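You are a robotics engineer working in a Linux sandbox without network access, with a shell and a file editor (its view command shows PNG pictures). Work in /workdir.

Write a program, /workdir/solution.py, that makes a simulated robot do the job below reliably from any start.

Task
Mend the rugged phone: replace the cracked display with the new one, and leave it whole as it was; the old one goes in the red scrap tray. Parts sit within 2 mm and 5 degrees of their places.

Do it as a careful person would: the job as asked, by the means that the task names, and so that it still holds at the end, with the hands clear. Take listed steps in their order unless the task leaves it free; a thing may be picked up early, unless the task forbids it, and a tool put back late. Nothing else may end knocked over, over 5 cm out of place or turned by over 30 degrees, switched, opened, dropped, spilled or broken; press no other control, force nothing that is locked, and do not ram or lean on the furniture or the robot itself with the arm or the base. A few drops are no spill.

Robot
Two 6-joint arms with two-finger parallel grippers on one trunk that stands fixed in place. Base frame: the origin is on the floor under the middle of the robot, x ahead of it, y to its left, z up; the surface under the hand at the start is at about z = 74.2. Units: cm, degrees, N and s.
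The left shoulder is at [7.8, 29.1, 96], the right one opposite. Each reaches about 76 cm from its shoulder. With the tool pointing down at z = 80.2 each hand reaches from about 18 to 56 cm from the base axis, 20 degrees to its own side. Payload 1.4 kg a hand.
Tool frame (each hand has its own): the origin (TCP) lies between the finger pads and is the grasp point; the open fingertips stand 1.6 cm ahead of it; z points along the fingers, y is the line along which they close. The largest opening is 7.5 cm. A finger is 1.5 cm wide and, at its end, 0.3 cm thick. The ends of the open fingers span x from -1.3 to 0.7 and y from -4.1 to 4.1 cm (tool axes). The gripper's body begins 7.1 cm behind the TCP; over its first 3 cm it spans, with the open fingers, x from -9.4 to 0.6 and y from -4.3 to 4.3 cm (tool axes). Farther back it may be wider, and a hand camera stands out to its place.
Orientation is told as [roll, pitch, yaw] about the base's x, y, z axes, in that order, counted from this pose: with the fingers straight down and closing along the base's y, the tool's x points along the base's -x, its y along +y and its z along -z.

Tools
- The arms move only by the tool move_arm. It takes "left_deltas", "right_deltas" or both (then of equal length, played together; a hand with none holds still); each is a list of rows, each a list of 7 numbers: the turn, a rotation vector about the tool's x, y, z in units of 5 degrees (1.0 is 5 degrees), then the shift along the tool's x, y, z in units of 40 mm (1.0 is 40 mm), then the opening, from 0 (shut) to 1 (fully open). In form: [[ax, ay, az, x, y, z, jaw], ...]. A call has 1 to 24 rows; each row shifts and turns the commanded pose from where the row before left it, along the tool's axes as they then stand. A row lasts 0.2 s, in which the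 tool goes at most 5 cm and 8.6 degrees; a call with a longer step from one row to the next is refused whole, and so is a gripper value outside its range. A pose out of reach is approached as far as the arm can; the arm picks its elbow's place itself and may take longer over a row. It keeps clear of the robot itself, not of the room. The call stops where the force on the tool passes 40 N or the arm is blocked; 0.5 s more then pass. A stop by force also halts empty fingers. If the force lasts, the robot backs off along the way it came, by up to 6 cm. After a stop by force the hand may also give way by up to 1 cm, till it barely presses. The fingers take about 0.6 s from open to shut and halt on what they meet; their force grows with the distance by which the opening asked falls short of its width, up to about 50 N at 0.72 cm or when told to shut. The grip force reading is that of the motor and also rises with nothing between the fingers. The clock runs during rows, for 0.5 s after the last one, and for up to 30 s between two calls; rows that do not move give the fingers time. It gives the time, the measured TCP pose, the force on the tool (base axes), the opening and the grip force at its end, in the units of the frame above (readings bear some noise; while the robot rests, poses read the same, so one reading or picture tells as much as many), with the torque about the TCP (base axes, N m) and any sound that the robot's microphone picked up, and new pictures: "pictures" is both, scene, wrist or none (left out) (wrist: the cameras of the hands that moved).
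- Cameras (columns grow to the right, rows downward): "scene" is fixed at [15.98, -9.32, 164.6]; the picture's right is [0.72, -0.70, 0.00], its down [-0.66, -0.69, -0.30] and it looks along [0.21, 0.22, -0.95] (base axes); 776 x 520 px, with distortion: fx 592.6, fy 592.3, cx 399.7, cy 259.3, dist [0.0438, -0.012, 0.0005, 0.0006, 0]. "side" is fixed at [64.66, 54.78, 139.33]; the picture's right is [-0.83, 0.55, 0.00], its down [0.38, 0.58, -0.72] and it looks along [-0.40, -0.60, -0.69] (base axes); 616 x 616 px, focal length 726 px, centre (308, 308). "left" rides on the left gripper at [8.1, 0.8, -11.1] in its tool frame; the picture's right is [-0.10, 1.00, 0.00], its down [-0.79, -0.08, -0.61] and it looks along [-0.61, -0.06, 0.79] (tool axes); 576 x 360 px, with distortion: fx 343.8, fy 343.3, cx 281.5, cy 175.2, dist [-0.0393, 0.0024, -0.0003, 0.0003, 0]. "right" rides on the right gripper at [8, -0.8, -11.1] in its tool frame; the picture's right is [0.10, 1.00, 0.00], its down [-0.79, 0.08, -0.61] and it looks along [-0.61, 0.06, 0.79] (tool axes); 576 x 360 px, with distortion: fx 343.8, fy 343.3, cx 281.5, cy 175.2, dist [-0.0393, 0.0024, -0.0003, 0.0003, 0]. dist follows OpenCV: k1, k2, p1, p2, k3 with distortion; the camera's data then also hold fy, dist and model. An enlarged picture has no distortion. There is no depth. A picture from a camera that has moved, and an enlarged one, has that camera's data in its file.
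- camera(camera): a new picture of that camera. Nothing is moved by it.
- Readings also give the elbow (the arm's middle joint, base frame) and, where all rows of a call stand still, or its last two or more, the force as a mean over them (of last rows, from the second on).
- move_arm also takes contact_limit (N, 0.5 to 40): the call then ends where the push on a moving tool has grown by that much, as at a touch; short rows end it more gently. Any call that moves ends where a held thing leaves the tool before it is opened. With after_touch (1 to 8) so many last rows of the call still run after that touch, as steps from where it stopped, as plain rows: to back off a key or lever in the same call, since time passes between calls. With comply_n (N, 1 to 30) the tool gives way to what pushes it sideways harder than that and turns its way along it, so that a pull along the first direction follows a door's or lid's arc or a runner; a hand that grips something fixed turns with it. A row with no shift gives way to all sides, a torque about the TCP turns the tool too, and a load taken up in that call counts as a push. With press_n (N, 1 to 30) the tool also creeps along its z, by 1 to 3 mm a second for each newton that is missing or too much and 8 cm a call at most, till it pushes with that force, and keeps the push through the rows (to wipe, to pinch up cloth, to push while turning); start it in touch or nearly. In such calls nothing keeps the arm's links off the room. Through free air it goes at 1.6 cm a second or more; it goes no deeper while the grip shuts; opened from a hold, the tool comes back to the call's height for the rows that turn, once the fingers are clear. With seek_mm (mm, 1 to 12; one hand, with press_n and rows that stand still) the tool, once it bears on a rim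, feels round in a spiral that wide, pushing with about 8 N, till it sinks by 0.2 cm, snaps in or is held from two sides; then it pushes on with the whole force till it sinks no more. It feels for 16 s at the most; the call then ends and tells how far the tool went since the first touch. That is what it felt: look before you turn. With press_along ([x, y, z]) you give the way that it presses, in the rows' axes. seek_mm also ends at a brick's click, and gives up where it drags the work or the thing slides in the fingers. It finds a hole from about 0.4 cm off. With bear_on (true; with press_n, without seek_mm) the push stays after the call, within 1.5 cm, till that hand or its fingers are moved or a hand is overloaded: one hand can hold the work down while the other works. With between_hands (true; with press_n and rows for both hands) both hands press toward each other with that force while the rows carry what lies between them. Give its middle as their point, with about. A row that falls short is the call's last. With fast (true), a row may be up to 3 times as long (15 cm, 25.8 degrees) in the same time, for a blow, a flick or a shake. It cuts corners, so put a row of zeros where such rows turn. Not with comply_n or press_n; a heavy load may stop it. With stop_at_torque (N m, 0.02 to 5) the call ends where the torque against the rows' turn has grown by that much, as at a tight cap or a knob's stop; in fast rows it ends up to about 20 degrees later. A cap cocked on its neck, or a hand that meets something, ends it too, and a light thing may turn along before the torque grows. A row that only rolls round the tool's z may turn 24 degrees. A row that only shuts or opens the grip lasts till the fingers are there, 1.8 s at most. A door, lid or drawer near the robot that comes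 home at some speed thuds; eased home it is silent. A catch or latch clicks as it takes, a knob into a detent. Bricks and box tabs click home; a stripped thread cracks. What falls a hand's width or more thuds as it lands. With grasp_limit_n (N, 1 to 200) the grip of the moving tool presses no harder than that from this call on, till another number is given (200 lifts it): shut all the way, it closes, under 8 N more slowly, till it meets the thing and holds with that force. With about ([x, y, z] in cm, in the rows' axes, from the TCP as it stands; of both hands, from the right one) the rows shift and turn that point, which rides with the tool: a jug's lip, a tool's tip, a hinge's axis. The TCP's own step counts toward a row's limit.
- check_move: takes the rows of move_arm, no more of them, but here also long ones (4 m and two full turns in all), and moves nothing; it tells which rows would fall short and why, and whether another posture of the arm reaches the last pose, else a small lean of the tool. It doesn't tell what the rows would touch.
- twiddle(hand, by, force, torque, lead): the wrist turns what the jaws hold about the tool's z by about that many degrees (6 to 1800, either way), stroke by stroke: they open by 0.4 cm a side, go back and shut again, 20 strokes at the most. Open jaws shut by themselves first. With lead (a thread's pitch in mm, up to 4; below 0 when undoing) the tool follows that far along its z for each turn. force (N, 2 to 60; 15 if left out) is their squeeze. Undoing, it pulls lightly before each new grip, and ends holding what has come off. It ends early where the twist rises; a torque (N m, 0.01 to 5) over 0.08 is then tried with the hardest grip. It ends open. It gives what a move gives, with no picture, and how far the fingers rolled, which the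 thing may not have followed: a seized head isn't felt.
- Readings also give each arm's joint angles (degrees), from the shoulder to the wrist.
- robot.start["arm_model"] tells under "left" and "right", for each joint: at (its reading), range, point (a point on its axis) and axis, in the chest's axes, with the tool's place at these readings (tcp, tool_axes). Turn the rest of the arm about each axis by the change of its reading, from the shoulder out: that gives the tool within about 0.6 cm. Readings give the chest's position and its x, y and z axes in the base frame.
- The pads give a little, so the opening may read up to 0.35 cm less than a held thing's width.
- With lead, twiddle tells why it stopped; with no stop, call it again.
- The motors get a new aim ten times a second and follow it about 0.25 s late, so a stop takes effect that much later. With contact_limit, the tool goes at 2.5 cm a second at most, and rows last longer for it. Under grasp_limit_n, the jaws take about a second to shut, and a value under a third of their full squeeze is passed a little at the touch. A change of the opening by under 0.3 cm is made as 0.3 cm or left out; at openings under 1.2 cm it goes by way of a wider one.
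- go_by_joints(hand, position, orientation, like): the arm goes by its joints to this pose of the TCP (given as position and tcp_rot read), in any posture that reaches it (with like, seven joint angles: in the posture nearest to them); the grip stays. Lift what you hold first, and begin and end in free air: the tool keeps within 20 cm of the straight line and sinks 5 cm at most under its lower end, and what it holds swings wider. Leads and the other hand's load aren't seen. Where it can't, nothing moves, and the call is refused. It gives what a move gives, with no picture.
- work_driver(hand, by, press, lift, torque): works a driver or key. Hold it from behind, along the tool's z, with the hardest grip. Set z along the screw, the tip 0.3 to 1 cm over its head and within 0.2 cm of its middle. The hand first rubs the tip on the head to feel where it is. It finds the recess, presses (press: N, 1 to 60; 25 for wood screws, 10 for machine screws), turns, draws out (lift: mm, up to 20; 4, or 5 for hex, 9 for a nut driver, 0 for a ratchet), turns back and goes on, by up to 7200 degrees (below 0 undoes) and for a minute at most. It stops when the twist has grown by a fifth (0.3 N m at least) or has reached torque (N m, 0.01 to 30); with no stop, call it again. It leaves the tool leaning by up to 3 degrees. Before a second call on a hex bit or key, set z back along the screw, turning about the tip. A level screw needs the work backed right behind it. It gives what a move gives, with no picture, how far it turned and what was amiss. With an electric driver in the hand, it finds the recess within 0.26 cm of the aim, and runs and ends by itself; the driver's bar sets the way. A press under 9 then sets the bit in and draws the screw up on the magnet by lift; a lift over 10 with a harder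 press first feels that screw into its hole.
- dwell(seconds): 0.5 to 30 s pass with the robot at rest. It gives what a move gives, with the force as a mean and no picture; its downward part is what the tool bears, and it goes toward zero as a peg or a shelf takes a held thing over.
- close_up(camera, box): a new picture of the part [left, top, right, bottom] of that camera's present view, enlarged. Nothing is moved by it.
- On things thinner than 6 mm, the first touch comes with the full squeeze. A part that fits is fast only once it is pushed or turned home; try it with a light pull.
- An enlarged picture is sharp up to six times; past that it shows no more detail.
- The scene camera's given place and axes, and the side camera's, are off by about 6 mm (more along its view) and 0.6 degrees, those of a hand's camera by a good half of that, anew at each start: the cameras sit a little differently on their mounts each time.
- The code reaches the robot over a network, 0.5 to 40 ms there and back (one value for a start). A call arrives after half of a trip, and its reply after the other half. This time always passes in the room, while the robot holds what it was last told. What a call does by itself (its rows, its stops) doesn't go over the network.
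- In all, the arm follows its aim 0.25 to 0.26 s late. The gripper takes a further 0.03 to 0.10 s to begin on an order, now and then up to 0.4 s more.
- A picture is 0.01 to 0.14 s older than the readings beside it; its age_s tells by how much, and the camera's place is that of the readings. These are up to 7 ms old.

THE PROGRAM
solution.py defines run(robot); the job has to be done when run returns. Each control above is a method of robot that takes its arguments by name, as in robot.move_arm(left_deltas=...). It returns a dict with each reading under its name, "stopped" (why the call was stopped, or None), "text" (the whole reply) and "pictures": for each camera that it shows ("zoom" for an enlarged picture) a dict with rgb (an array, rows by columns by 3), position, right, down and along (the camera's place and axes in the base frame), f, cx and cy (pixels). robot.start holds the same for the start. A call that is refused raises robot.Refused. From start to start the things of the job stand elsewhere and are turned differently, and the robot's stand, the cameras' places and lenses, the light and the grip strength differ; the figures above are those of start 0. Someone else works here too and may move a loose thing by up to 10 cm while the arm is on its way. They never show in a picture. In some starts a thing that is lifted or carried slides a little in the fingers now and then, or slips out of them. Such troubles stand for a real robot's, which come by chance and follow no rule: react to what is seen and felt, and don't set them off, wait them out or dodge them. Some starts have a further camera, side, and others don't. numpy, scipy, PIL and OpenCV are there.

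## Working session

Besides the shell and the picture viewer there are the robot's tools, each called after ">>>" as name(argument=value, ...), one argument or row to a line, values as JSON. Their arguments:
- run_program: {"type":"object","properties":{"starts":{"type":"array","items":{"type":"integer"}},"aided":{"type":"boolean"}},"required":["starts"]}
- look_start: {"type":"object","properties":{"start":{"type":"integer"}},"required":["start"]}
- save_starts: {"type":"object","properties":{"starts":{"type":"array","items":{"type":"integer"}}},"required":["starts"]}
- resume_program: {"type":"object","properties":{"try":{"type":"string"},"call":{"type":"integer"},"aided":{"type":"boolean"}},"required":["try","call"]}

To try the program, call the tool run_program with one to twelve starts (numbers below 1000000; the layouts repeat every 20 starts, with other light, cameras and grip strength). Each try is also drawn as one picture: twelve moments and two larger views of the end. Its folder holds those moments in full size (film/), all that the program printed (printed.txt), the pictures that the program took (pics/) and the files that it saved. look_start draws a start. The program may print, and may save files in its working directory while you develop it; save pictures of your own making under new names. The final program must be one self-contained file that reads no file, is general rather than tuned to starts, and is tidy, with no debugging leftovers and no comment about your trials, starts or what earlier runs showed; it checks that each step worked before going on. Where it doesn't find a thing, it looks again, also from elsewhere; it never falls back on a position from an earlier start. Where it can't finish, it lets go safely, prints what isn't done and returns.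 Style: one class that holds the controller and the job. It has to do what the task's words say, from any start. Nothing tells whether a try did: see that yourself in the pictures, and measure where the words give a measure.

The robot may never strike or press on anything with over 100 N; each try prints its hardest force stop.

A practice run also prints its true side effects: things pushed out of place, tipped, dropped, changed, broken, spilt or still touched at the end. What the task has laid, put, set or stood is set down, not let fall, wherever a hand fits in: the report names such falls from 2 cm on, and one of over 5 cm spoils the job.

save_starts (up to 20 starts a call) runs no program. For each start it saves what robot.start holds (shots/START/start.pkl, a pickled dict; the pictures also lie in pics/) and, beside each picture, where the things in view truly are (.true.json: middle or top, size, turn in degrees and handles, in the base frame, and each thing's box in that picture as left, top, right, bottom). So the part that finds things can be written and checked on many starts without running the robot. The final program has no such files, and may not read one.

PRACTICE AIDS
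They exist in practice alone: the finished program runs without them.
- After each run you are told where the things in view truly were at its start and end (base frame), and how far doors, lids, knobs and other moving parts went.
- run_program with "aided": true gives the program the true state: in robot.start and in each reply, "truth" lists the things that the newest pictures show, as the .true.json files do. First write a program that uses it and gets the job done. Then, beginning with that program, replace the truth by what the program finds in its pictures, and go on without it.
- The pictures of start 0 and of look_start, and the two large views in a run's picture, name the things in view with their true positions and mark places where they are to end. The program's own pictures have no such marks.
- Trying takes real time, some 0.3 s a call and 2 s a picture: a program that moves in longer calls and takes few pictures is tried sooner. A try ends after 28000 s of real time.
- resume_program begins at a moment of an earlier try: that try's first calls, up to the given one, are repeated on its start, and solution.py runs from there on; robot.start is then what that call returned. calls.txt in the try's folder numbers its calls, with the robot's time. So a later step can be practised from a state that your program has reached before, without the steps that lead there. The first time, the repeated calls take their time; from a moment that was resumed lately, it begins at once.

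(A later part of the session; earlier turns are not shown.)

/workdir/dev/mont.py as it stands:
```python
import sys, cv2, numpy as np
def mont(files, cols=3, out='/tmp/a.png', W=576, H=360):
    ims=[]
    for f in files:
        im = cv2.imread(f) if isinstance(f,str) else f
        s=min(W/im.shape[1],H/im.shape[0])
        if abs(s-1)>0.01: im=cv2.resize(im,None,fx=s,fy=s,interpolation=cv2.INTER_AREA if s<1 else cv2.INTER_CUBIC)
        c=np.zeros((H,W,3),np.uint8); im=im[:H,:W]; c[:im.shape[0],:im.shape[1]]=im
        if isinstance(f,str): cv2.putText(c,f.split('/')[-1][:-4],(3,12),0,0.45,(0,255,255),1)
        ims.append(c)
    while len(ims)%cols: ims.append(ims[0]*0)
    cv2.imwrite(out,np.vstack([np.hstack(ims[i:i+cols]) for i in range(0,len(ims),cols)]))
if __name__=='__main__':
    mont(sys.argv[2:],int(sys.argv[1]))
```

```bash
cd /workdir; sed -n 1,420p dev/p2.py
```

```text
# ---------------------------------------------------------------- the parts and how they are handled

CLOSE_VIEW, LONG_VIEW = [130, 0, 430, 190], [85, 0, 475, 244]       # boxes in a hand camera's picture

# size: half length, half width and height. The fingers open to opening and take the part with their tips that
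# high above its foot, at along from its middle. It meets the phone at entry above its seat, and counts as
# seated while its x, y, z and heading are within play.
BUMPER = dict(size=(.86, 3.3, 1.35), opening=7.5, tips=.45, along=0, view=CLOSE_VIEW, entry=1.1, play=(.25, .2, .3, 3))
BRACKET = dict(size=(.52, 2.2, .4), opening=5.7, tips=.1, view=CLOSE_VIEW, entry=.4, play=(.13, .13, .14, 2.5))
DISPLAY = dict(size=(5.65, 2.5, .5), opening=6.3, tips=.27, along=-3, view=LONG_VIEW, entry=.15, play=(.1, .08, .15, .8))
BEZEL = dict(size=(7.2, 3., .7), opening=7.3, tips=.12, along=-4, view=LONG_VIEW, entry=.5, play=(.2, .14, .35, 1.2))

# In the order in which they come off.
PARTS = {
    'grey bumper': dict(BUMPER, shape=bumper_shape('grey', -1), seat=pose([-6.65, 0, 2.25])),
    'orange bumper': dict(BUMPER, shape=bumper_shape('orange', 1), seat=pose([6.65, 0, 2.25])),
    'bezel': dict(BEZEL, shape=bezel_shape(), seat=pose([0, 0, 2.41])),
    'near bracket': dict(BRACKET, shape=bracket_shape(), seat=pose([-6, 0, 2.53]), along=-.1),
    'far bracket': dict(BRACKET, shape=bracket_shape(), seat=pose([6, 0, 2.53]), along=0),
    'cracked display': dict(DISPLAY, shape=display_shape(), seat=pose([0, 0, 2.43])),
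    'new display': dict(DISPLAY, shape=display_shape(), seat=pose([0, 0, 2.43]))}
SNAP_FITS = ('bezel', 'grey bumper', 'orange bumper')
THINGS = dict(PARTS, fixture=dict(shape=fixture_shape(), size=(9.2, 4.55, 1.8)),
              body=dict(shape=body_shape(), size=(7.2, 2.85, 2.9)),
              tray=dict(shape=tray_shape(), size=(8, 5.5, 2.4)),
              rest=dict(shape=rest_shape(), size=(3.4, 2, 1.1)))

HOME = dict(left=pose([27, 42, 94], DOWN), right=pose([27, -36, 94], DOWN))
FINE, ROUGH = np.array([.05, .05, .2, .7, .7, .4]), np.array([.12, .12, .2, 1, 1, 1])       # tolerances of a pose


def grasp_pose(name, lean, along=None):
    """The tool's pose in a part's frame, leaning forward by lean, with the fingers at its two sides."""
    axes = turn(y=-lean) @ DOWN
    tip = np.array([.05 + .01 * lean, 0, 1.6])
    height = PARTS[name]['tips'] + (.62 - tip[0]) * np.sin(np.radians(lean))
    return pose([PARTS[name]['along'] if along is None else along, 0, height] - axes @ tip, axes)


def holding_ways():
    """Ways, in the phone's frame, by which the shut right hand may come in from aside and touch the glass."""
    for x, bearing, tilt, spin in itertools.product((-2.7, 0, 2.7), range(15, 106, 10), (27, 35, 45, 56, 66),
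                                                    (-110, -95, -80, -65, -45, 45, 65, 80)):
        axes = turn(z=bearing) @ turn(y=-tilt) @ turn(z=spin) @ DOWN
        touch = pose([x, .6, 2.95], axes) @ rise(-1.6)
        if apply(touch, [8, -.8, -11.1])[2] > 7:
            yield tilt, [rise(2.2) @ touch @ rise(-9), rise(2.2) @ touch, touch]


def pieces_of(name):
    return [solid['corners'] for solid in THINGS[name]['shape']]


class Mender:
    """The controller of both arms, what is known of the bench, and the job. Whatever goes wrong
    raises a RuntimeError, after which the hands are brought to safety and the step is tried again."""

    def __init__(self, robot):
        self.robot = robot
        self.reply = robot.start
        self.heard = ''
        self.arm = {hand: arm_model(robot.start, hand) for hand in HOME}
        self.aim = {hand: self.reading(hand) for hand in HOME}
        self.jaw = {hand: 1. for hand in HOME}
        self.friction = {hand: np.array(FRICTION) for hand in HOME}
        self.play = {hand: np.zeros(6) for hand in HOME}
        self.bias = {hand: (np.zeros(3), np.eye(3)) for hand in HOME}       # true against read pose
        self.in_camera = {}                                                 # each tool, seen from its camera
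        self.things = {}                                                    # name: what it is on, pose, shape
        self.free = np.zeros(GRID.shape[:2], bool)                          # where bare mat was seen
        self.snapped = set(SNAP_FITS)
        self.way_out = []                                                   # of the hand that holds the phone down
        self.attempt = 0

    # ------------------------------------------------------------ readings and what is where

    def reading(self, hand):
        return pose(self.reply[hand + '_position'], turn(*self.reply[hand + '_tcp_rot']) @ DOWN)

    def opening(self, hand):
        return self.reply[hand + '_gripper_width']

    def joints(self, hand):
        """The joint readings, refined by the finer reading of the tool's place."""
        q = np.array(self.reply[hand + '_joint angles'])[JOINTS]
        weight = np.array([6., 6, 6, 1, 1, 1])
        rows = np.r_[jacobian(self.arm[hand], q) * weight[:, None], np.eye(6)]
        error = np.r_[gap(self.reading(hand), forward(self.arm[hand], q)) * weight, np.zeros(6)]
        return q + np.linalg.lstsq(rows, error, rcond=None)[0]

    def reckoned(self, hand):
        """The tool's pose by the readings, less the play in the gears."""
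        return stepped(self.reading(hand), -jacobian(self.arm[hand], self.joints(hand)) @ self.play[hand])

    def tool(self, hand):
        """Where the tool truly is."""
        shift, twist_axes = self.bias[hand]
        return pose(shift) @ self.reckoned(hand) @ pose(axes=twist_axes)

    def as_read(self, hand, T):
        """What the readings will say when the tool truly is at T."""
        shift, twist_axes = self.bias[hand]
        return pose(-shift) @ T @ pose(axes=twist_axes.T)

    def where(self, name):
        if name in self.things:
            return self.where(self.things[name]['on']) @ self.things[name]['pose']
        return np.eye(4) if name == 'bench' else self.tool(name)

    def put(self, name, on, T):
        """Note that a thing now is at T, on the bench, on another thing or in a hand."""
        self.things[name] = dict(on=on, pose=inv(self.where(on)) @ T, shape=THINGS[name]['shape'])

    def on(self, base):
        return [name for name, thing in self.things.items() if thing['on'] == base]

    def seat(self, name):
        return self.where('body') @ PARTS[name]['seat']

    def off_seat(self, name):
        return gap(inv(self.seat(name)) @ self.where(name), np.eye(4))

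    def ground(self, points, margin=1.2):
        """The height of whatever lies under each point, or within the margin of it."""
        top = np.full(points.shape[:-1], BENCH)
        for name in set(self.things) - set(self.on('left') + self.on('right')):
            T, size = self.where(name), np.array(THINGS[name]['size'])
            inside = (np.abs(apply(inv(T), points)[..., :2]) < size[:2] + margin).all(-1)
            top[inside] = np.maximum(top[inside], T[2, 3] + size[2])
        return top

    # ------------------------------------------------------------ moving

    def rows(self, hand, way):
        rows = []
        for before, T in zip([self.aim[hand]] + way, way):
            v, axes = gap(T, before), before[:3, :3]
            rows.append([*map(float, axes.T @ v[3:] / 5), *map(float, axes.T @ v[:3] / 4), self.jaw[hand]])
        return rows

    def command(self, hand, goals, **options):
        """Send the arm's aim along these poses."""
        way = [T for before, goal in zip([self.aim[hand]] + goals, goals) for T in between(before, goal, 4.8, 8.3)]
        for first in range(0, len(way), 24):
            before, stretch = self.joints(hand), way[first:first + 24]
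            self.reply = self.robot.move_arm(**{hand + '_deltas': self.rows(hand, stretch)}, **options)
            self.aim[hand] = stretch[-1]
            self.play[hand] = np.clip(self.play[hand] + self.joints(hand) - before, -BACKLASH, BACKLASH)
            self.heard += self.reply['text'].partition('heard:')[2]
            if self.reply['stopped'] or 'out of reach' in self.reply['text']:
                trouble = self.reply['stopped'] or f'a pose was out of reach of the {hand} arm'
                for each in HOME:
                    self.reset_aim(each)
                raise RuntimeError(trouble)

    def reset_aim(self, hand):
        """A stop leaves the aim unknown; this sets it to where the arm stands."""
        self.aim[hand] = self.reading(hand)
        try:
            self.reply = self.robot.go_by_joints(hand=hand, position=self.reply[hand + '_position'],
                                                 orientation=self.reply[hand + '_tcp_rot'],
                                                 like=self.reply[hand + '_joint angles'])
        except self.robot.Refused:
            pass

    def leading(self, hand, q, direction):
        """The aim that makes the joints come to q in these directions, or rest there."""
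        up, down = self.friction[hand]
        return forward(self.arm[hand], q + np.where(direction > 0, up, np.where(direction < 0, -down, (up - down) / 2)))

    def glide(self, hand, *goals, step=2.):
        """Move in straight lines through these true poses."""
        arm, q = self.arm[hand], self.joints(hand)
        T, way = forward(arm, q), []
        for goal in goals:
            for T in between(T, self.as_read(hand, goal), step, min(3 * step, 7.5)):
                before, q = q, inverse(arm, T, q)
                if q is None or q[2] < 20:
                    raise RuntimeError(f'the {hand} arm cannot reach that far')
                way.append(self.leading(hand, q, (q - before) * (np.abs(q - before) > .03)))
        self.command(hand, way + way[-1:])

    def lift(self, hand, height, step=.6):
        self.glide(hand, rise(height) @ self.tool(hand), step=step)

    def travel(self, hand, goal):
        """Go to a true pose by a low way on which the fingers and their load clear everything."""
        points, step, room = np.concatenate(hand_pieces(hand, self.opening(hand))[:4]), 3., 1.8
        for name in self.on(hand):
            length, width, _ = THINGS[name]['size']
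            outline = corners(np.linspace(-length, length, 8), np.linspace(-width, width, 4), [0])
            points, step, room = np.r_[points, apply(self.things[name]['pose'], outline)], 1.5, 1.
        start = self.tool(hand)
        way = [start] + between(start, goal, step, 2 * step)
        swept = np.array([apply(T, points) for T in way])
        heights = np.array([T[2, 3] for T in way])
        needed = heights + (self.ground(swept, step / 2 + .6) + room - swept[..., 2]).max(1)
        way = [rise(max(0, up)) @ T for up, T in zip(maximum_filter1d(needed, 3) - heights, way)]
        if way[0][2, 3] > start[2, 3] + .3:
            self.glide(hand, way[0], step=1.)
        self.glide(hand, *way[1:], step=1.2 * step)
        if way[-1][2, 3] > goal[2, 3] + .3:
            self.glide(hand, goal, step=1.)

    def go_home(self, hand):
        if np.linalg.norm(gap(HOME[hand], self.tool(hand))[:3]) > 3:
            self.travel(hand, HOME[hand])

    def slant(self, hand):
        """How the tool moves when the shoulder alone lifts it by 1 cm."""
        column = jacobian(self.arm[hand], self.joints(hand))[:, 1]
        return column / column[2]

    def gauge(self, hand, tolerance):
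        """The matrix that weighs a pose's error by these six tolerances. What is off sideways
        counts as it would be once the shoulder had put the height right."""
        matrix = np.eye(6)
        matrix[:, 2] = -self.slant(hand)
        matrix[2, 2] = 1
        return matrix / np.array(tolerance)[:, None]

    def within(self, hand, goal, tolerance):
        return np.abs(self.gauge(hand, tolerance) @ gap(goal, self.tool(hand))).max() < 1

    def nudge(self, hand, goal, tolerance):
        """One small move toward a true pose, by those joints that do more good than their jitter does harm."""
        q, gauge = self.joints(hand), self.gauge(hand, tolerance)
        J = jacobian(self.arm[hand], q)
        effect, error = gauge @ J, gauge @ gap(goal, self.tool(hand))
        jitter = np.c_[np.linalg.solve(J, .04 * np.eye(6)), .09 * np.eye(6)]
        options = []
        for moved in list(itertools.product((False, True), repeat=6))[1:]:
            change, moved = np.zeros(6), np.array(moved)
            change[moved] = np.linalg.lstsq(effect[:, moved], error, rcond=None)[0]
            cost = ((error - effect @ change) ** 2).sum() + ((effect[:, moved] @ jitter[moved]) ** 2).sum()
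            options.append((cost, change))
        change = min(options, key=lambda option: option[0])[1]
        change = .85 * change + (BACKLASH * np.sign(change) - self.play[hand]) * (change != 0)
        self.command(hand, [self.leading(hand, q + change, change)] * 2)
        made = (self.joints(hand) - q) * np.sign(change)
        short = np.where(made < .4 * np.abs(change), .3, np.clip(np.abs(change) - made, -.4, .3))
        known = self.friction[hand]
        known[(change < 0).astype(int), range(6)] += .2 * short * (change != 0)
        known[:] = np.clip(known, np.multiply(FRICTION, .6), np.multiply(FRICTION, 1.6))

    def settle(self, hand, goal, tolerance, tries=12):
        """Nudge the tool until it is within these six tolerances of a true pose."""
        for _ in range(tries):
            if self.within(hand, goal, tolerance):
                return
            self.nudge(hand, goal, tolerance)

    def lower(self, hand, height):
        """Sink to this height by the shoulder alone, so that the jitter of the other joints plays no part."""
        q = self.joints(hand)
        change = np.zeros(6)
        change[1] = (height - self.tool(hand)[2, 3]) / jacobian(self.arm[hand], q)[2, 1]
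        count = int(abs(change[1]) / .3) + 1
        self.command(hand, [self.leading(hand, q + change * (i + 1) / count, change) for i in range(count)])

    def relax(self, hand):
        self.command(hand, [self.leading(hand, self.joints(hand), np.zeros(6))])

    def grip(self, hand, opening, force=25):
        if opening == 0 or abs(opening / 7.5 - self.jaw[hand]) > .01:
            self.jaw[hand] = opening / 7.5
            self.command(hand, [self.aim[hand]] * 3, grasp_limit_n=force)

    # ------------------------------------------------------------ planning

    def bend(self, hand, T):
        """The elbow's bend with the tool at T; 0 if that is out of reach or too near the trunk."""
        camera = apply(T, [8.1, 0, -11.1])
        q = posture(self.arm[hand], self.as_read(hand, T))
        return 0 if q is None or T[0, 3] < 20 or camera[0] < 20.5 and camera[2] < 86.5 else q[2]

    def can_go(self, hand, *goals):
        rows = self.rows(hand, [self.as_read(hand, T) for T in goals])
        return 'would fall short' not in self.robot.check_move(**{hand + '_deltas': rows})['text']

    def best_grasp(self, hand, name, *places):
        """The grasp of least lean that leaves the elbow well bent with the part at all these places, or None."""
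        grasps = [grasp_pose(name, lean) for lean in range(0, 31, 5)]
        bends = np.array([min(self.bend(hand, T @ grasp) for T in places) for grasp in grasps])
        return grasps[np.argmax(np.minimum(bends, 58) - 1.5 * np.arange(7))] if bends.max() > 0 else None

    def rooms(self, half, near):
        """Poses on the mat with bare mat that far around them, the nearest first."""
        points = np.dstack([GRID, np.full(GRID.shape[:2], BENCH)])
        bare = self.free & (self.ground(points, .8) == BENCH)
        fits = cv2.erode(bare.astype(np.uint8), np.ones((2 * np.array(half) / CELL).astype(int) | 1))[::5, ::5] > 0
        places = points[::5, ::5][fits]
        places = places[places[:, 0] + half[0] < self.where('fixture')[0, 3] + 10]
        order = np.argsort(np.linalg.norm(places[:, :2] - near, axis=1))
        return [flat(*place, heading(self.where('fixture'))) for place in places[order]]

    def find_room(self, hand, half, near, usable):
        """The nearest room that is usable; looks over more of the mat while there is none."""
        for _ in itertools.chain([None], self.vantages(hand, near)):
            for T in self.rooms(half, near):
                if usable(T):
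                    return T
        raise RuntimeError('there is no room on the mat')

    def plan_pull(self, name):
        """A grasp on a snap fit and a way in for the holding hand that leave the hands the most room."""
        body, part = self.where('body'), self.where(name)
        grasps = [grasp_pose(name, lean, along) for lean in range(0, 31, 5) for along in ((6, -6) if name == 'bezel' else (0,))]
        grasps = [(grasp, min(self.bend('left', part @ grasp), 55),
                   extents(part @ grasp, hand_pieces('left', 2 * PARTS[name]['size'][1]))) for grasp in grasps]
        pulled = extents(part, [np.r_[piece, piece + [0, 0, .7]] for piece in pieces_of(name)])
        others = [extents(self.where(other), [corners(span(size[0]), span(size[1]), (0, size[2]))])
                  for other, size in ((other, THINGS[other]['size']) for other in self.things)]
        others.append(extents(body, [corners(span(40), span(60), (-1, 0)), corners((12, 40), span(60), (0, 2))]))
        pieces, plans = hand_pieces('right', 0), []
        for tilt, way in holding_ways():
            way = [body @ T for T in way]
            holder = [extents(T, pieces) for T in way]
            room = min(clearance(holder[2][6:], np.concatenate(others)) - .3, clearance(holder[2], pulled) + .8)
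            if room < .7 or any(posture(self.arm['right'], self.as_read('right', T)) is None for T in way):
                continue
            for grasp, bend, worker in grasps:
                if bend:
                    apart = min(clearance(extent, worker) - spare for extent, spare in zip(holder, (1.2, 0, 0)))
                    lever = abs(apply(way[2], [0, 0, 1.6])[0] - (part @ grasp)[0, 3])
                    plans.append((min(apart, 2.8) + .5 * min(room, 2) - .06 * lever - .01 * tilt + .03 * bend, grasp, way))
        for _, grasp, way in sorted(plans, key=lambda plan: -plan[0])[:40]:
            if self.can_go('right', *way):
                return grasp, way
        raise RuntimeError(f'there is no way to hold the phone down beside the {name}')

    # ------------------------------------------------------------ looking

    def picture(self, camera, box=None):
        if box:
            view = make_view(self.robot.close_up(camera=camera, box=box)['pictures']['zoom'])
        else:
            view = make_view(self.robot.camera(camera=camera)['pictures'][camera])
        if camera in HOME:
            self.in_camera.setdefault(camera, inv(view['pose']) @ self.reading(camera))
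        return dict(view, camera=camera)

    def scene(self, view):
        """All known things as a scene whose root is a picture's camera."""
        scene, camera = {name: dict(thing) for name, thing in self.things.items()}, view['camera']
        for hand in HOME:
            scene[hand] = dict(on='bench', pose=self.tool(hand), shape=hand_shape(hand, self.opening(hand), .6))
        if camera not in HOME:
            return dict(scene, bench=dict(on='camera', pose=inv(view['pose'])))
        scene[camera] = dict(on='camera', pose=self.in_camera[camera], shape=hand_shape(camera, self.opening(camera), .15))
        return dict(scene, slack=dict(on=camera, pose=np.eye(4)), bench=dict(on='slack', pose=inv(self.tool(camera))))

    def match(self, view, names, spreads, search=0, least=.55):
        """Track these things in a picture; if enough of their edges match, keep the result and say so."""
        scene, hand = self.scene(view), view['camera']
        counts, shares = np.array(list(track(view, scene, names, spreads, search).values())).T
        if counts.sum() < 20 or counts @ shares < least * counts.sum():
            return False
        if 'slack' in spreads:
            truly, read = inv(scene['slack']['pose'] @ scene['bench']['pose']), self.reckoned(hand)
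            self.bias[hand] = (truly[:3, 3] - read[:3, 3], read[:3, :3].T @ truly[:3, :3])
        for name in set(spreads) & set(self.things):
            self.things[name]['pose'] = scene[name]['pose']
        return True

    def match_phone(self, view, search=0, loose=None):
        """Correct a hand's bias by the phone; the left hand also follows the body's play in the fixture."""
        spreads = dict(slack=[1, 1, 1, 3, 3, 3] if search else [.2, .2, .2, .7, .7, .7])
        if view['camera'] == 'left':
            spreads['body'] = [.02, .02, 1e-3, 1e-2, 1e-2, .15]
        if loose:
            spreads[loose] = [.1, .1, .05, .5, .5, 1]
        found = self.match(view, ['fixture', 'body'] + self.on('body'), spreads, search)
        play = np.array([.1, .1, 0, 0, 0, .8])
        self.things['body']['pose'] = twist(np.clip(gap(self.things['body']['pose'], np.eye(4)), -play, play))
        return found

    def see_phone(self, hand, box, search=0, loose=None):
        view = self.picture(hand, box)
        if not (self.match_phone(view, search, loose) or self.match_phone(view, search + 60, loose)):
            raise RuntimeError(f'the phone does not look as expected to the {hand} hand')
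        return view

    def see(self, hand, name, search=0):
        """Correct a thing's pose by a close picture; says whether it is there."""
        box = THINGS[name].get('view', LONG_VIEW)
        if self.things[name]['on'] == 'body':
            view = self.see_phone(hand, box, search, None if name in self.snapped else name)
            return self.match(view, [name], {name: np.full(6, 1e-3)}, least=.4)
        tilt = .3 if THINGS[name]['size'][0] < 1 else 1.
        spread = [1, 1, .5, tilt, tilt, 5] if search else [.2, .2, .15, tilt / 2, tilt / 2, 1.5]
        return self.match(self.picture(hand, box), [name], {name: spread}, search)

    def map_mat(self, view):
        """Note where a picture shows bare mat. The arms may hide it from the scene camera."""
        tone, clear = overhead(view, self.scene(view), BENCH)
        mat = cv2.medianBlur((resemblance(tone, MAT) > .4).astype(np.uint8), 7) > 0
        self.free = np.where(clear & (mat | (view['camera'] in HOME)), mat, self.free)

    def vantages(self, hand, near):
        """Wide pictures of the bench from one place after another, beginning with those best for this point."""
        side = 1 if hand == 'left' else -1
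        places = [(x, side * y) for x in (26, 37) for y in (-3, 11, 26, 38)]
        places.sort(key=lambda place: np.hypot(place[0] + 5 - near[0], place[1] - near[1]))
        for place in [None] + places:
            if place is None:
                for each in HOME:
                    self.go_home(each)
            else:
                self.travel(hand, pose([*place, 92], DOWN))
            view = self.picture(hand if place else 'scene')
            self.map_mat(view)
            yield view

    def seek(self, hand, name, heights=(0,)):
        """Search the bench for a thing whose foot may be at any of these heights, with what it carries."""
        near = self.where(name)[:2, 3]
        names = [name] + self.on(name) + [part for base in self.on(name) for part in self.on(base)]
```

```bash
cd /workdir; sed -n 420,800p dev/p2.py
```

```text
        names = [name] + self.on(name) + [part for base in self.on(name) for part in self.on(base)]
        length, width, height = THINGS[name]['size']
        template = from_above({**{each: self.things[each] for each in names}, name: dict(self.things[name], pose=np.eye(4))},
                              np.hypot(length, width) + 1.5)
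        for view in self.vantages(hand, near):
            rest = {key: node for key, node in self.scene(view).items() if key not in names}
            for x, y, yaw, _ in best_places(template, *overhead(view, rest, BENCH + heights[0] + .8 * height)):
                self.put(name, 'bench', flat(x, y, BENCH + heights[0], yaw))
                if self.confirm(view, names):
                    return
            self.put(name, 'bench', flat(*near, BENCH + heights[0], 0))
        raise RuntimeError(f'the {name} is nowhere to be seen')

    def confirm(self, view, names):
        """Check a thing's supposed place in an enlarged picture, and refine it."""
        name, guess = names[0], self.where(names[0])
        length, width, height = THINGS[name]['size']
        uv = pixels(view, apply(placed(self.scene(view), name), corners(span(length + 2), span(width + 2), (0, height))))
        half = np.minimum(np.array([1.6, 1]) * (np.ptp(uv, axis=0) / [3.2, 2]).max(), view['size'] / 2)
        middle = np.clip(uv.mean(0), half, view['size'] - half)
        view = self.picture(view['camera'], [int(v) for v in (*middle - half, *middle + half)])
        if not self.match(view, names, {name: [1, 1, 1, 2, 2, 8]}, 30):
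            return False
        eye, T = inv(placed(self.scene(view), 'bench'))[:3, 3], self.where(name)
        self.put(name, 'bench', flat(*eye + (T[:3, 3] - eye) * (guess[2, 3] - eye[2]) / (T[2, 3] - eye[2]), heading(T)))
        return True

    def calibrate(self, hand):
        """Find the fingers in the hand's own camera, over bare mat."""
        def above(T):
            return T @ pose([-3, 0, 4.6], DOWN)

        near = self.where('fixture')[:2, 3] + [-8 + 4 * self.attempt, 12 if hand == 'left' else -11]
        self.travel(hand, above(self.find_room(hand, (3, 4.5), near, lambda T: self.bend(hand, above(T)))))
        self.grip(hand, 5.3)
        view = self.picture(hand, CLOSE_VIEW)
        scene = {hand: dict(on='camera', pose=inv(view['pose']) @ self.reading(hand))}
        priors = {hand: (scene[hand]['pose'], np.array([.5, .5, .5, .3, .3, .3]))}
        points, tangents = finger_outline(self.opening(hand))
        for reach in (45, 12, 7, 4, 3):
            S = project_edges(view, scene[hand]['pose'], points, tangents)
            S.update(name=np.full(len(points), hand), a=np.full(len(points), FINGER), b=np.full(len(points), MAT))
            if reach > 12:
                seen, quality = S['uv'] + find_shift(view, S, reach), np.ones(len(points))
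            else:
                seen, quality = find_edges(view, S, reach)
            miss = adjust(view, scene, priors, S, seen, quality, min(8, max(1, reach / 3)))
        if ((quality > .4) & (np.abs(miss) < 1.3)).mean() < .75:
            raise RuntimeError(f'the {hand} fingers do not show clearly')
        self.in_camera[hand] = scene[hand]['pose']

    # ------------------------------------------------------------ taking and laying down

    def holds(self, hand, name):
        return -.5 < self.opening(hand) - 2 * PARTS[name]['size'][1] < .15

    def grasp(self, hand, name, grasp):
        """Bring the open fingers down beside a part, steering by its picture, and shut them on it."""
        def over(height):
            return rise(height) @ self.where(name) @ grasp

        part = PARTS[name]
        self.grip(hand, part['opening'])
        self.travel(hand, over(part['size'][2] + 2))
        self.expect(hand, name, 70)
        self.glide(hand, over(part['size'][2] + .6), step=.7)
        self.expect(hand, name, 20)
        self.settle(hand, over(part['size'][2] + .3), ROUGH, 4)
        self.glide(hand, over(.03), step=.3)
        for extra in (0, .08, .16):
            self.settle(hand, over(extra), [.12, .15, .06, 1, 1, 1.5], 6)
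            self.expect(hand, name)
            self.settle(hand, over(extra), [.25, .3, .08, 2, 2, 3], 4)
            self.relax(hand)
            self.grip(hand, 0)
            if self.holds(hand, name):
                x, _, z, roll, pitch, _ = gap(grasp @ inv(self.tool(hand)) @ self.where(name), np.eye(4))
                self.put(name, hand, self.tool(hand) @ inv(grasp) @ twist(np.array([x, 0, z, roll, pitch, 0])))
                return
            self.grip(hand, part['opening'])
        raise RuntimeError(f'the fingers did not get hold of the {name}')

    def expect(self, hand, name, search=0):
        """Make sure that a thing is about where it was; if not, search for it and have the step begin anew."""
        if not self.see(hand, name, search):
            if self.things[name]['on'] == 'bench':
                self.seek(hand, name, (self.where(name)[2, 3] - BENCH,))
            raise RuntimeError(f'the {name} was not where it had been')

    def take(self, hand, name, destination):
        """Pick up a loose part with a grasp that also suits its destination."""
        if self.things[name]['on'] != hand:
            grasp = self.best_grasp(hand, name, self.where(name), destination)
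            if grasp is None:
                raise RuntimeError(f'the {name} is out of reach')
            self.grasp(hand, name, grasp)
            self.lift(hand, 1.3, .4)

    def lay(self, hand, name, T):
        """Set the held part down at T, let go and see that it lies there."""
        goal = T @ inv(self.things[name]['pose'])
        self.travel(hand, rise(1.2) @ goal)
        self.glide(hand, rise(-.7) @ goal, step=.3)
        self.relax(hand)
        self.put(name, 'bench', flat(*self.where(name)[:2, 3], T[2, 3], heading(self.where(name))))
        self.grip(hand, PARTS[name]['opening'])
        self.lift(hand, PARTS[name]['size'][2] + 2)
        self.expect(hand, name, 50)

    def park(self, name):
        """Lay the part in the left hand on free mat, where the hand that needs it next can take it."""
        def usable(T):
            if name == 'cracked display':
                fetched = T[1, 3] < 12 and self.best_grasp('right', name, T, self.where('tray')) is not None
            else:
                fetched = self.bend('left', T @ fitting) > 45
            return fetched and self.bend('left', T @ held) > 42 and self.can_go('left', rise(5) @ T @ held, T @ held)

        part, phone, held = PARTS[name], self.where('fixture')[:2, 3], inv(self.things[name]['pose'])
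        fitting = self.best_grasp('left', name, self.seat(name))
        half = (max(part['size'][0], 1.3) + 1, part['opening'] / 2 + 1.6)
        near = phone + ([-4, -11] if name == 'cracked display' else [part['seat'][0, 3] / 2, 11])
        for _ in range(4):
            T = self.find_room('left', half, near, usable)
            self.travel('left', rise(3) @ T @ held)
            self.map_mat(self.picture('left'))
            if any(np.allclose(T, room) for room in self.rooms(np.subtract(half, .6), near)):
                return self.lay('left', name, T)
        raise RuntimeError(f'there is no room for the {name}')

    # ------------------------------------------------------------ snap fits

    def hold_down(self, way):
        """Press the phone into its fixture with the tips of the shut right hand."""
        back, over, touch = way
        self.grip('right', 0)
        self.way_out = [back]
        self.glide('right', back, step=3)
        self.see_phone('right', LONG_VIEW, 90)
        self.way_out = [over, back]
        self.glide('right', over, step=1.5)
        self.see_phone('right', LONG_VIEW, 40)
        self.settle('right', over, [.25, .25, .4, 2, 2, 2], 4)
        self.glide('right', rise(-1.) @ touch, step=.5)
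        q, pointing = self.joints('right'), touch[:2, 2] / np.linalg.norm(touch[:2, 2])
        self.command('right', [pushing(self.arm['right'], q, np.r_[.2 * pointing, -1] * force)
                               for force in range(3, 19, 3)])

    def stop_holding(self):
        if self.way_out:
            self.relax('right')
            self.glide('right', *self.way_out, step=1.2)
            self.way_out = []
            self.glide('right', HOME['right'], step=3)

    def pull_off(self, name):
        """Pull a snap fit off the phone, which the other hand holds down."""
        self.go_home('right')
        grasp, way = self.plan_pull(name)
        self.heard = ''
        self.grasp('left', name, grasp)
        self.hold_down(way)
        start = self.tool('left')
        for height in (.7, 1.2, 1.8, 2.5, 3.5):
            self.glide('left', rise(height) @ start, step=.25)
            if 'pop' in self.heard or self.tool('left')[2, 3] > start[2, 3] + .6:
                break
        self.snapped.discard(name)
        self.stop_holding()
        self.lift('left', 1.5, .4)
        self.see_phone('left', LONG_VIEW, 30)

    def press(self, name, most):
        """Push down harder and harder until the part snaps in."""
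        q = self.joints('left')
        for force in range(8, most + 1, 4):
            if 'snap' not in self.heard:
                self.command('left', [pushing(self.arm['left'], q, [0, 0, -force])] * 2)
        self.command('left', [self.leading('left', q, np.zeros(6))])
        if 'snap' in self.heard:
            self.snapped.add(name)

    def press_home(self, name):
        """Press on a snap fit that lies on its seat, with a fingertip on either side of its middle."""
        def over(height):
            return rise(height) @ self.seat(name) @ touch

        part = PARTS[name]
        grasp = self.best_grasp('left', name, self.seat(name) @ pose([-part['along'], 0, 0]))
        touch = pose([-part['along'], 0, part['size'][2] - part['tips']]) @ grasp
        self.grip('left', 5.)
        self.travel('left', over(1.8))
        self.see_phone('left', LONG_VIEW, 40)
        self.glide('left', over(.7), step=.5)
        self.settle('left', stepped(over(.1), self.slant('left') * .5), [.2, .07, .2, 1, 1, 1])
        self.lower('left', over(-.1)[2, 3])
        self.press(name, 32)
        self.lift('left', 2)

    # ------------------------------------------------------------ fitting

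    def measure_hold(self, name):
        """See how the part sits in the left hand."""
        view = self.picture('left', PARTS[name]['view'])
        if not (self.match(view, [name], {name: [.1, .05, .05, 1, .5, .5]}, 15, .6)
                or self.match(view, [name], {name: [.5, .1, .5, 2, 8, 1]}, 45)):
            raise RuntimeError(f'the {name} does not show clearly in the hand')

    def align(self, name, shift):
        """Bring the held part to where lowering it by the shoulder will take it into its seat, shifted
        so. Gives the tool's height for the seated part."""
        def over(height):
            entering = rise(entry - .1) @ self.seat(name) @ pose([*shift, 0]) @ inv(self.things[name]['pose'])
            return stepped(entering, self.slant('left') * (height - entry + .1))

        entry, box = PARTS[name]['entry'], PARTS[name]['view']
        self.glide('left', over(entry + .4), step=.5)
        for _ in range(5):
            self.settle('left', over(entry + .3), FINE)
            self.see_phone('left', box)
            if self.within('left', over(entry + .3), 1.4 * FINE):
                break
        return over(0)[2, 3]

    def fit(self, name):
        """Lower the held part into its seat; where it rides on something, try a little aside."""
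        part = PARTS[name]
        self.travel('left', rise(part['entry'] + 1.2) @ self.seat(name) @ inv(self.things[name]['pose']))
        self.see_phone('left', part['view'], 50)
        if name.endswith('bumper'):
            return self.hook_on(name)
        for shift in ((0, 0), (.08, 0), (-.08, 0), (0, .07), (0, -.07), (.16, 0), (-.16, 0)):
            seated = self.align(name, shift)
            self.lower('left', seated)
            self.lower('left', seated - .25)
            if self.off_seat(name)[2] < (.35 if name == 'bezel' else .1):
                return
        raise RuntimeError(f'the {name} does not go into its seat')

    def hook_on(self, name):
        """Lower a bumper just beyond the phone's end, draw it against that end and press it on."""
        end = np.sign(PARTS[name]['seat'][0, 3])
        self.grip('left', 0, 50)
        self.lower('left', self.align(name, (.15 * end, 0)) + .6)
        for height in (.35, -.1):
            self.glide('left', self.seat(name) @ pose([-.2 * end, 0, height]) @ inv(self.things[name]['pose']), step=.2)
        self.press(name, 28)

    def check_seat(self, name):
        found = self.see('left', name, 30)
        off = np.abs(self.off_seat(name)[[0, 1, 2, 5]])
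        if not found or (off > np.array(PARTS[name]['play']) * (1 + self.attempt / 5)).any():
            raise RuntimeError(f'the {name} does not sit in its seat')

    # ------------------------------------------------------------ the job's steps

    def find_phone(self):
        self.put('fixture', 'bench', flat(42, 8, BENCH, 0))
        self.put('body', 'fixture', self.where('fixture'))
        for name in list(PARTS)[:-1]:
            self.put(name, 'body', self.seat(name))
        self.seek('left', 'fixture')

    def find_others(self):
        phone = self.where('fixture')
        self.put('tray', 'bench', phone @ pose([0, -20, 0]))
        self.seek('right', 'tray')
        self.put('new display', 'bench', phone @ pose([0, 15, 0]))
        self.seek('left', 'new display', (1.1,))
        self.put('rest', 'bench', rise(-1.1) @ self.where('new display'))

    def get_ready(self, hand):
        self.calibrate(hand)
        if hand == 'left':
            self.travel(hand, self.where('body') @ pose([-3, 0, 10], DOWN))
            self.see_phone(hand, LONG_VIEW, 120)
        else:
            self.go_home(hand)

    def remove(self, name):
        """Take a part off the phone and lay it on the mat."""
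        if self.things[name]['on'] == 'body' and name in self.snapped:
            self.pull_off(name)
        elif self.things[name]['on'] == 'bench' and self.where(name)[2, 3] < BENCH + .6:
            return self.check_lies(name)
        self.take('left', name, self.where(name))
        self.park(name)

    def check_lies(self, name):
        self.travel('left', rise(3) @ self.where(name) @ grasp_pose(name, 0))
        self.expect('left', name, 70)

    def scrap(self, name):
        """Lay the old display in the tray with the right hand."""
        def in_tray():
            return self.where('tray') @ rise(.4)

        self.go_home('left')
        self.take('right', name, in_tray())
        self.travel('right', rise(4) @ in_tray() @ inv(self.things[name]['pose']))
        self.expect('right', 'tray', 70)
        self.lay('right', name, in_tray())
        self.go_home('right')

    def mount(self, name):
        """Put a part on the phone."""
        if self.things[name]['on'] != 'bench':
            self.remove(name)
        self.take('left', name, self.seat(name))
        self.measure_hold(name)
        self.heard = ''
        self.fit(name)
        self.relax('left')
        self.put(name, 'body', self.where(name))
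        self.grip('left', PARTS[name]['opening'])
        self.lift('left', 2)
        self.see('left', name, 20)
        if name in SNAP_FITS and name not in self.snapped:
            self.press_home(name)
        if name in self.snapped:
            self.put(name, 'body', self.seat(name))
        elif name in SNAP_FITS:
            raise RuntimeError(f'the {name} did not snap in')
        self.check_seat(name)

    def recover(self):
        """After a trouble: note what was lost from the fingers, and get the hands into free air."""
        self.stop_holding()
        for hand in HOME:
            self.relax(hand)
            for name in self.on(hand):
                if name in self.snapped:
                    self.put(name, 'body', self.seat(name))
                    self.grip(hand, PARTS[name]['opening'])
                elif not self.holds(hand, name):
                    T = self.where(name)
                    self.put(name, 'bench', flat(*T[:2, 3], self.ground(T[None, :3, 3], 0)[0], heading(T)))
            if self.tool(hand)[2, 3] < BENCH + 7:
                self.lift(hand, 2)

    def persist(self, step, *arguments):
        """Do a step, trying again after troubles; says whether it got done."""
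        for self.attempt in range(6):
            try:
                if self.attempt:
                    self.recover()
                step(*arguments)
                return True
            except (RuntimeError, self.robot.Refused) as trouble:
                print(f'Trouble: {trouble}.')
        return False

    def withdraw(self):
        """Lay down whatever is held, and clear the hands away."""
        self.recover()
        for name in self.on('left'):
            self.park(name)
        for hand in HOME:
            self.go_home(hand)

    def steps(self):
        steps = [('find the phone', self.find_phone), ('find the tray and the new display', self.find_others)]
        steps += [(f'set up the {hand} camera', self.get_ready, hand) for hand in ('right', 'left')]
        steps += [(f'take off the {name}', self.remove, name) for name in list(PARTS)[:-1]]
        steps += [('lay the cracked display in the tray', self.scrap, 'cracked display')]
        return steps + [(f'fit the {name}', self.mount, name) for name in list(PARTS)[::-1] if name != 'cracked display']

    def mend(self):
        steps = self.steps()
        while steps and self.persist(*steps[0][1:]):
            steps.pop(0)
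        self.persist(self.withdraw)
        print('Not done: ' + ', '.join(step[0] for step in steps) + '.' if steps else 'The phone is mended.')


def run(robot):
    Mender(robot).mend()
```

```bash
cd /workdir; cat dev/harness.py; ls runs | tail -5; cat dev/dv.py; tail -60 runs/033*/dev.txt | cut -c1-220
```

```text
# ---- development harness
import pickle, os, time as _time, traceback
np.set_printoptions(precision=2,suppress=True,linewidth=170)
class Proxy:
    def __init__(s,robot,n0=0): s._r=robot; s.n=n0; s.start=robot.start; s.Refused=robot.Refused; s.log=[]; s.pic=None
    def __getattr__(s,k):
        f=getattr(s._r,k)
        def g(**kw):
            s.n+=1; r=f(**kw)
            if k in('camera','close_up'):
                p=r['pictures']['zoom' if k=='close_up' else kw['camera']]; cv2.imwrite(f'v{s.n:04d}.png',p['rgb'][:,:,::-1]); s.pic=(s.n,kw['camera'],{a:b for a,b in p.items() if a!='rgb'})
            elif k!='check_move':
                s.log.append(dict(n=s.n,kw=kw,rep={a:b for a,b in r.items() if a not in('pictures','truth','text')}))
                if 'heard' in r['text']: note('HEARD',r['text'].split('heard:')[1].strip()[:60])
                if r['stopped']: note('STOPPED',r['stopped'])
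                if 'out of reach' in r['text']: note('REACH',r['text'].split('out of reach')[1][20:170])
            elif 'would fall short' in r['text']: note('CHECK',r['text'][:200].replace('\n',' '))
            return r
        return g
_track=track; TRACKS=[]; PROXY=[]; LOG=open('dev.txt','w')
def note(*a): print(f'[{PROXY[0].n}]',*a,file=LOG,flush=True)
def strip(scene): return {k:dict(on=v['on'],pose=v['pose'],w=None) for k,v in scene.items()}
def sh(r): return ' '.join(f"{k.split()[0][:4]}:{v[0]}/{v[1]:.2f}" for k,v in r.items() if v[0])
def track(view,scene,names,spreads,search=0):
    before=strip(scene); r=_track(view,scene,names,spreads,search); m=PROXY[1]
    TRACKS.append(dict(pic=PROXY[0].pic,before=before,after=strip(scene),names=names,spreads=spreads,search=search,r=r,w={h:m.opening(h) for h in m.arm}))
    note('   see',view['camera'][0],sh(r),*[f"{k[:5]}{gap(inv(before[k]['pose'])@scene[k]['pose'],np.eye(4))}" for k in spreads if k!='body' and spreads[k][0]>.01]); return r
def snapshot(m):
    pickle.dump({k:v for k,v in m.__dict__.items() if k not in('robot','reply','arm')},open(f'state{m.robot.n:04d}.pkl','wb'))
def wrap(name,after=None):
    f=getattr(Mender,name)
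    def g(m,*a,**k):
        n=m.robot.n
        try: r=f(m,*a,**k)
        except RuntimeError as e:
            if not hasattr(e,'told'): note('TROUBLE in',name,e); e.told=1
            raise
        if after:
            s=after(m,r,*a)
            if s: note(' ',name,s)
        return r
    setattr(Mender,name,g)
def xyh(T): return np.array([*T[:3,3],heading(T)])
wrap('grasp',lambda m,r,h,n,G:f"{n} w={m.opening(h)} lean {np.degrees(np.arcsin(G[0,2])):.0f} held {gap(G@m.things[n]['pose'],np.eye(4))}")
wrap('grip',lambda m,r,h,o,*a:f'w={m.opening(h)}' if o==0 else '')
wrap('lay',lambda m,r,h,n,T:f'{n} {xyh(T)} -> {xyh(m.where(n))}')
wrap('seek',lambda m,r,h,n,*a:f'{n} {xyh(m.where(n))}')
wrap('calibrate',lambda m,r,h:f'{h} {m.in_camera[h][:3,3]}')
wrap('hold_down',lambda m,r,w:f"tip {apply(inv(m.where('body'))@m.tool('right'),[0,0,1.6])} want {apply(inv(m.where('body'))@w[2],[0,0,1.6])} F {m.reply['right_ft_force']}")
wrap('lower',lambda m,r,h,z:' '.join(f'{n} {m.off_seat(n)}' for n in m.on(h)))
wrap('align',lambda m,r,n,s:f'{n} {s}')
wrap('press',lambda m,r,n,f:f"{n} {m.heard.strip()} {m.off_seat(n)}")
wrap('check_seat',lambda m,r,n:f'{n} {m.off_seat(n)}')
wrap('measure_hold',lambda m,r,n:f"{n} {gap(m.things[n]['pose'],np.eye(4))[:3]}")
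for _n in('command','glide','see_phone','expect','find_room','plan_pull','fit','park','take','mount','remove'): wrap(_n)
_persist=Mender.persist
def persist(m,step,*a):
    snapshot(m); note('=====',step.__name__ if step.__name__!='g' else '',*a,f't={m.reply["time_s"]:.0f}'); n=m.robot.n
    if STOP and STOP(step,a,m): raise SystemExit
    r=_persist(m,step,*a); print(n,*a,'ok' if r else 'FAILED',m.attempt or '',end='; '); return r
Mender.persist=persist; STOP=None
def begin(robot,state=None,n0=0):
    if state: n0=int(state[-8:-4])
    p=Proxy(robot,n0); m=Mender(p); PROXY[:]=[p,m]
    if state:
        m.__dict__.update(pickle.load(open('/workdir/runs/'+state,'rb')))
        for k,t in m.things.items(): t['shape']=THINGS[k]['shape']
    return m
def finish(m): pickle.dump(dict(calls=m.robot.log,tracks=TRACKS),open('log.pkl','wb'))
def run(robot,state=None,first=None):
    m=begin(robot,state)
    if first:
        steps=m.steps(); i=[k for k,s in enumerate(steps) if first in s[0]][0]; m.steps=lambda:steps[i:]
    try: m.mend()
    except SystemExit: pass
    finally: finish(m); print('calls',m.robot.n,'t',m.reply['time_s'])
029_start15
030_start15
031_start15
032_start35
033_start15
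import sys,glob; sys.path.insert(0,'/workdir/dev')
exec(open('/workdir/dev/p1.py').read()); exec(open('/workdir/dev/p2.py').read())
import pickle
from mont import mont
np.set_printoptions(precision=2,suppress=True,linewidth=170)
def drawfit(view,scene,names,z=1):
    S=visible_edges(view,scene,names); M,q=find_edges(view,S,3)
    im=cv2.resize((255*(view['rgb'][:,:,::-1]/255)**.7).astype(np.uint8),None,fx=z,fy=z,interpolation=cv2.INTER_CUBIC)
    for i,u in enumerate(S['uv']):
        good=q[i]>.4 and abs((M[i]-u)@S['normal'][i])<1.3
        cv2.circle(im,tuple(np.round(((u+.5)*z-.5)*16).astype(int)),16,(0,255,0) if good else (255,0,255) if q[i]>.4 else (0,0,255),-1,cv2.LINE_AA,4)
    return im
def rundir(n): return glob.glob(f'/workdir/runs/{int(n):03d}_*')[0] if str(n).isdigit() else glob.glob(f'/workdir/runs/{n}*')[0]
def tracks(n): return pickle.load(open(rundir(n)+'/log.pkl','rb'))['tracks']
def loadview(n,t):
    k,cam,p=t['pic']; return make_view(dict(p,rgb=cv2.imread(f'{rundir(n)}/v{k:04d}.png')[:,:,::-1].copy()))
def dress(t,key='after'):
    sc={k:dict(on=v['on'],pose=v['pose'].copy()) for k,v in t[key].items()}
    for k,v in sc.items():
        if k in PARTS: v['shape']=PARTS[k]['shape']
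        elif k in('left','right'): v['shape']=hand_shape(k,t['w'][k],.15 if v['on']=='camera' else .6)
        elif k+'_shape' in globals(): v['shape']=globals()[k+'_shape']()
    return sc
def show(n,calls,z=1,cols=3):
    T=tracks(n); ims=[]
    for c in calls:
        ts=[t for t in T if t['pic'][0]==c]
        if not ts: ims.append(f'{rundir(n)}/v{c:04d}.png'); continue
        names=list(dict.fromkeys(sum([list(t['names']) for t in ts],[])))
        im=drawfit(loadview(n,ts[-1]),dress(ts[-1]),names,z); cv2.putText(im,str(c),(3,12),0,.45,(0,255,255),1); ims.append(im)
    mont(ims,cols,W=576*z,H=360*z)
if __name__=='__main__':
    show(sys.argv[1],[int(c) for c in sys.argv[4:]],int(sys.argv[2]),int(sys.argv[3]))
def oldview(run,name):
    l=[l for l in pickle.load(open(run+'/log.pkl','rb')) if l['tag']==name][0]
    v=make_view(dict(l['pic'],rgb=cv2.imread(f'{run}/{name}.png')[:,:,::-1].copy())); h=l['cam']
    P=pose(l['last'][h+'_position'],turn(*l['last'][h+'_tcp_rot'])@DOWN)
    return v,P,l['cal'],l['last'][h+'_gripper_width']
[4]    see s fixt:222/0.81 grey:59/1.00 oran:69/0.61 beze:228/0.99 far:4/1.00 fixtu[-0.19 -0.06  0.36 -0.09  0.28  0.74]
[4]   seek fixture [37.71  4.68 74.2   0.74]
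[4] ===== find_others t=4
[6]    see s tray:235/0.94 tray[ 0.85 -1.04 -2.09 -0.57  0.75  0.6 ]
[6]   seek tray [ 38.23 -18.03  74.2    0.6 ]
[8]    see s new:160/0.99 new d[ 0.35 -0.31 -0.36  1.06 -1.88 -1.39]
[8]   seek new display [38.35 17.12 75.3  28.59]
[8] ===== get_ready right t=4
[12]   calibrate right [-0.17 -0.55 13.61]
[13] ===== get_ready left t=16
[16]   calibrate left [-0.24 -0.46 13.56]
[18]    see l fixt:110/0.99 grey:44/1.00 oran:71/0.96 beze:282/0.98 near:11/0.00 far:8/0.62 crac:22/0.91 slack[-0.23  0.2   0.01 -0.83  1.69  1.57]
[18] =====  grey bumper t=23
[22]    see l fixt:198/0.99 body:11/0.00 grey:67/1.00 beze:177/0.99 slack[-0.3  -0.06  0.13  0.44 -1.15  0.1 ]
[22]    see l grey:67/1.00
[24]    see l fixt:182/0.99 body:11/0.09 grey:75/0.99 beze:139/0.98 slack[ 0.19  0.14  0.07 -0.3   0.43  0.28]
[24]    see l grey:75/0.99
[27]    see l fixt:125/0.99 body:11/0.00 grey:66/0.98 beze:61/0.97 slack[ 0.02 -0.04 -0.02  0.08 -0.2  -0.27]
[27]    see l grey:66/0.98
[29]   grip w=6.55
[29]   grasp grey bumper w=6.55 lean 15 held [-0.01  0.    0.01  0.13 -0.41 -0.  ]
[30]   grip w=0.0
[32]    see r fixt:78/0.97 body:29/0.93 oran:60/0.97 beze:175/1.00 crac:32/1.00 slack[-0.58 -0.06 -0.6  -1.36  0.7   3.04]
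[34]    see r fixt:67/0.99 body:36/0.94 oran:10/1.00 beze:123/0.99 crac:25/0.88 slack[-0.13 -0.15 -0.    0.57  0.75  0.02]
[37]   hold_down tip [2.73 0.54 2.79] want [2.7  0.6  2.95] F [-2.5, -4.8, 18.2]
[40] HEARD pop
[45]    see l fixt:200/1.00 body:57/0.81 oran:74/0.69 beze:221/0.99 crac:22/1.00 slack[-0.12 -0.02 -0.05  0.25 -0.13  0.01]
[54]    see l grey:75/0.95 grey [ 0.05 -0.05 -0.02  0.01 -0.   -0.08]
[54]   lay grey bumper [32.   24.   74.2   0.74] -> [31.36 24.1  74.18  0.6 ]
[54] =====  orange bumper t=76
[57]    see l fixt:99/1.00 oran:72/0.97 beze:100/0.98 slack[ 0.32 -0.2  -0.14 -0.13  1.26 -0.13]
[57]    see l oran:72/0.97
[59]    see l fixt:69/1.00 oran:73/0.95 beze:132/0.98 slack[-0.16 -0.09  0.02  0.2  -0.4   0.07]
[59]    see l oran:73/0.95
[64]    see l fixt:52/1.00 oran:67/0.99 beze:138/0.98 slack[ 0.01 -0.01 -0.11  0.01 -0.19 -0.07]
[64]    see l oran:67/0.99
[66]   grip w=6.55
[66]   grasp orange bumper w=6.55 lean 0 held [-0.05  0.    0.12  0.3  -0.3   0.  ]
[67]   grip w=0.0
[69]    see r fixt:113/0.99 body:38/0.92 beze:275/1.00 crac:43/1.00 slack[ 0.34  1.1   0.74 -1.3  -3.06 -0.94]
[71]    see r fixt:48/0.98 body:45/0.91 beze:140/0.99 crac:24/0.96 slack[-0.09 -0.16  0.05  0.21 -0.34 -0.17]
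[73] HEARD pop
[74] STOPPED stopped in row 6 (right hand): the arm was blocked (hand on something outside); the commanded pose is now the measured one
[76] TROUBLE in command stopped in row 6 (right hand): the arm was blocked (hand on something outside); the commanded pose is now the measured one
[88]    see l fixt:74/1.00 oran:44/0.20 beze:130/0.95 slack[-0.07  0.01 -0.07 -0.    0.1   0.04]
[88]    see l oran:44/0.20
[88] TROUBLE in expect the orange bumper was not where it had been
[93]    see l fixt:74/0.97 oran:43/0.21 beze:126/0.94 slack[ 0.01  0.02  0.06  0.07  0.07 -0.06]
[93]    see l oran:43/0.21
[93] TROUBLE in expect the orange bumper was not where it had been
[98]    see l fixt:74/0.97 oran:43/0.23 beze:124/0.94 slack[-0.04 -0.02 -0.02  0.09 -0.13  0.03]
[98]    see l oran:43/0.23
[98] TROUBLE in expect the orange bumper was not where it had been
[103]    see l fixt:74/0.97 oran:43/0.21 beze:122/0.94 slack[ 0.07  0.03  0.06 -0.08  0.13 -0.04]
[103]    see l oran:44/0.20
[103] TROUBLE in expect the orange bumper was not where it had been
[108]    see l fixt:73/0.99 oran:44/0.25 beze:124/0.94 slack[-0.04 -0.01 -0.05 -0.04 -0.04  0.01]
[108]    see l oran:44/0.25
[108] TROUBLE in expect the orange bumper was not where it had been
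[108] ===== withdraw t=158
```

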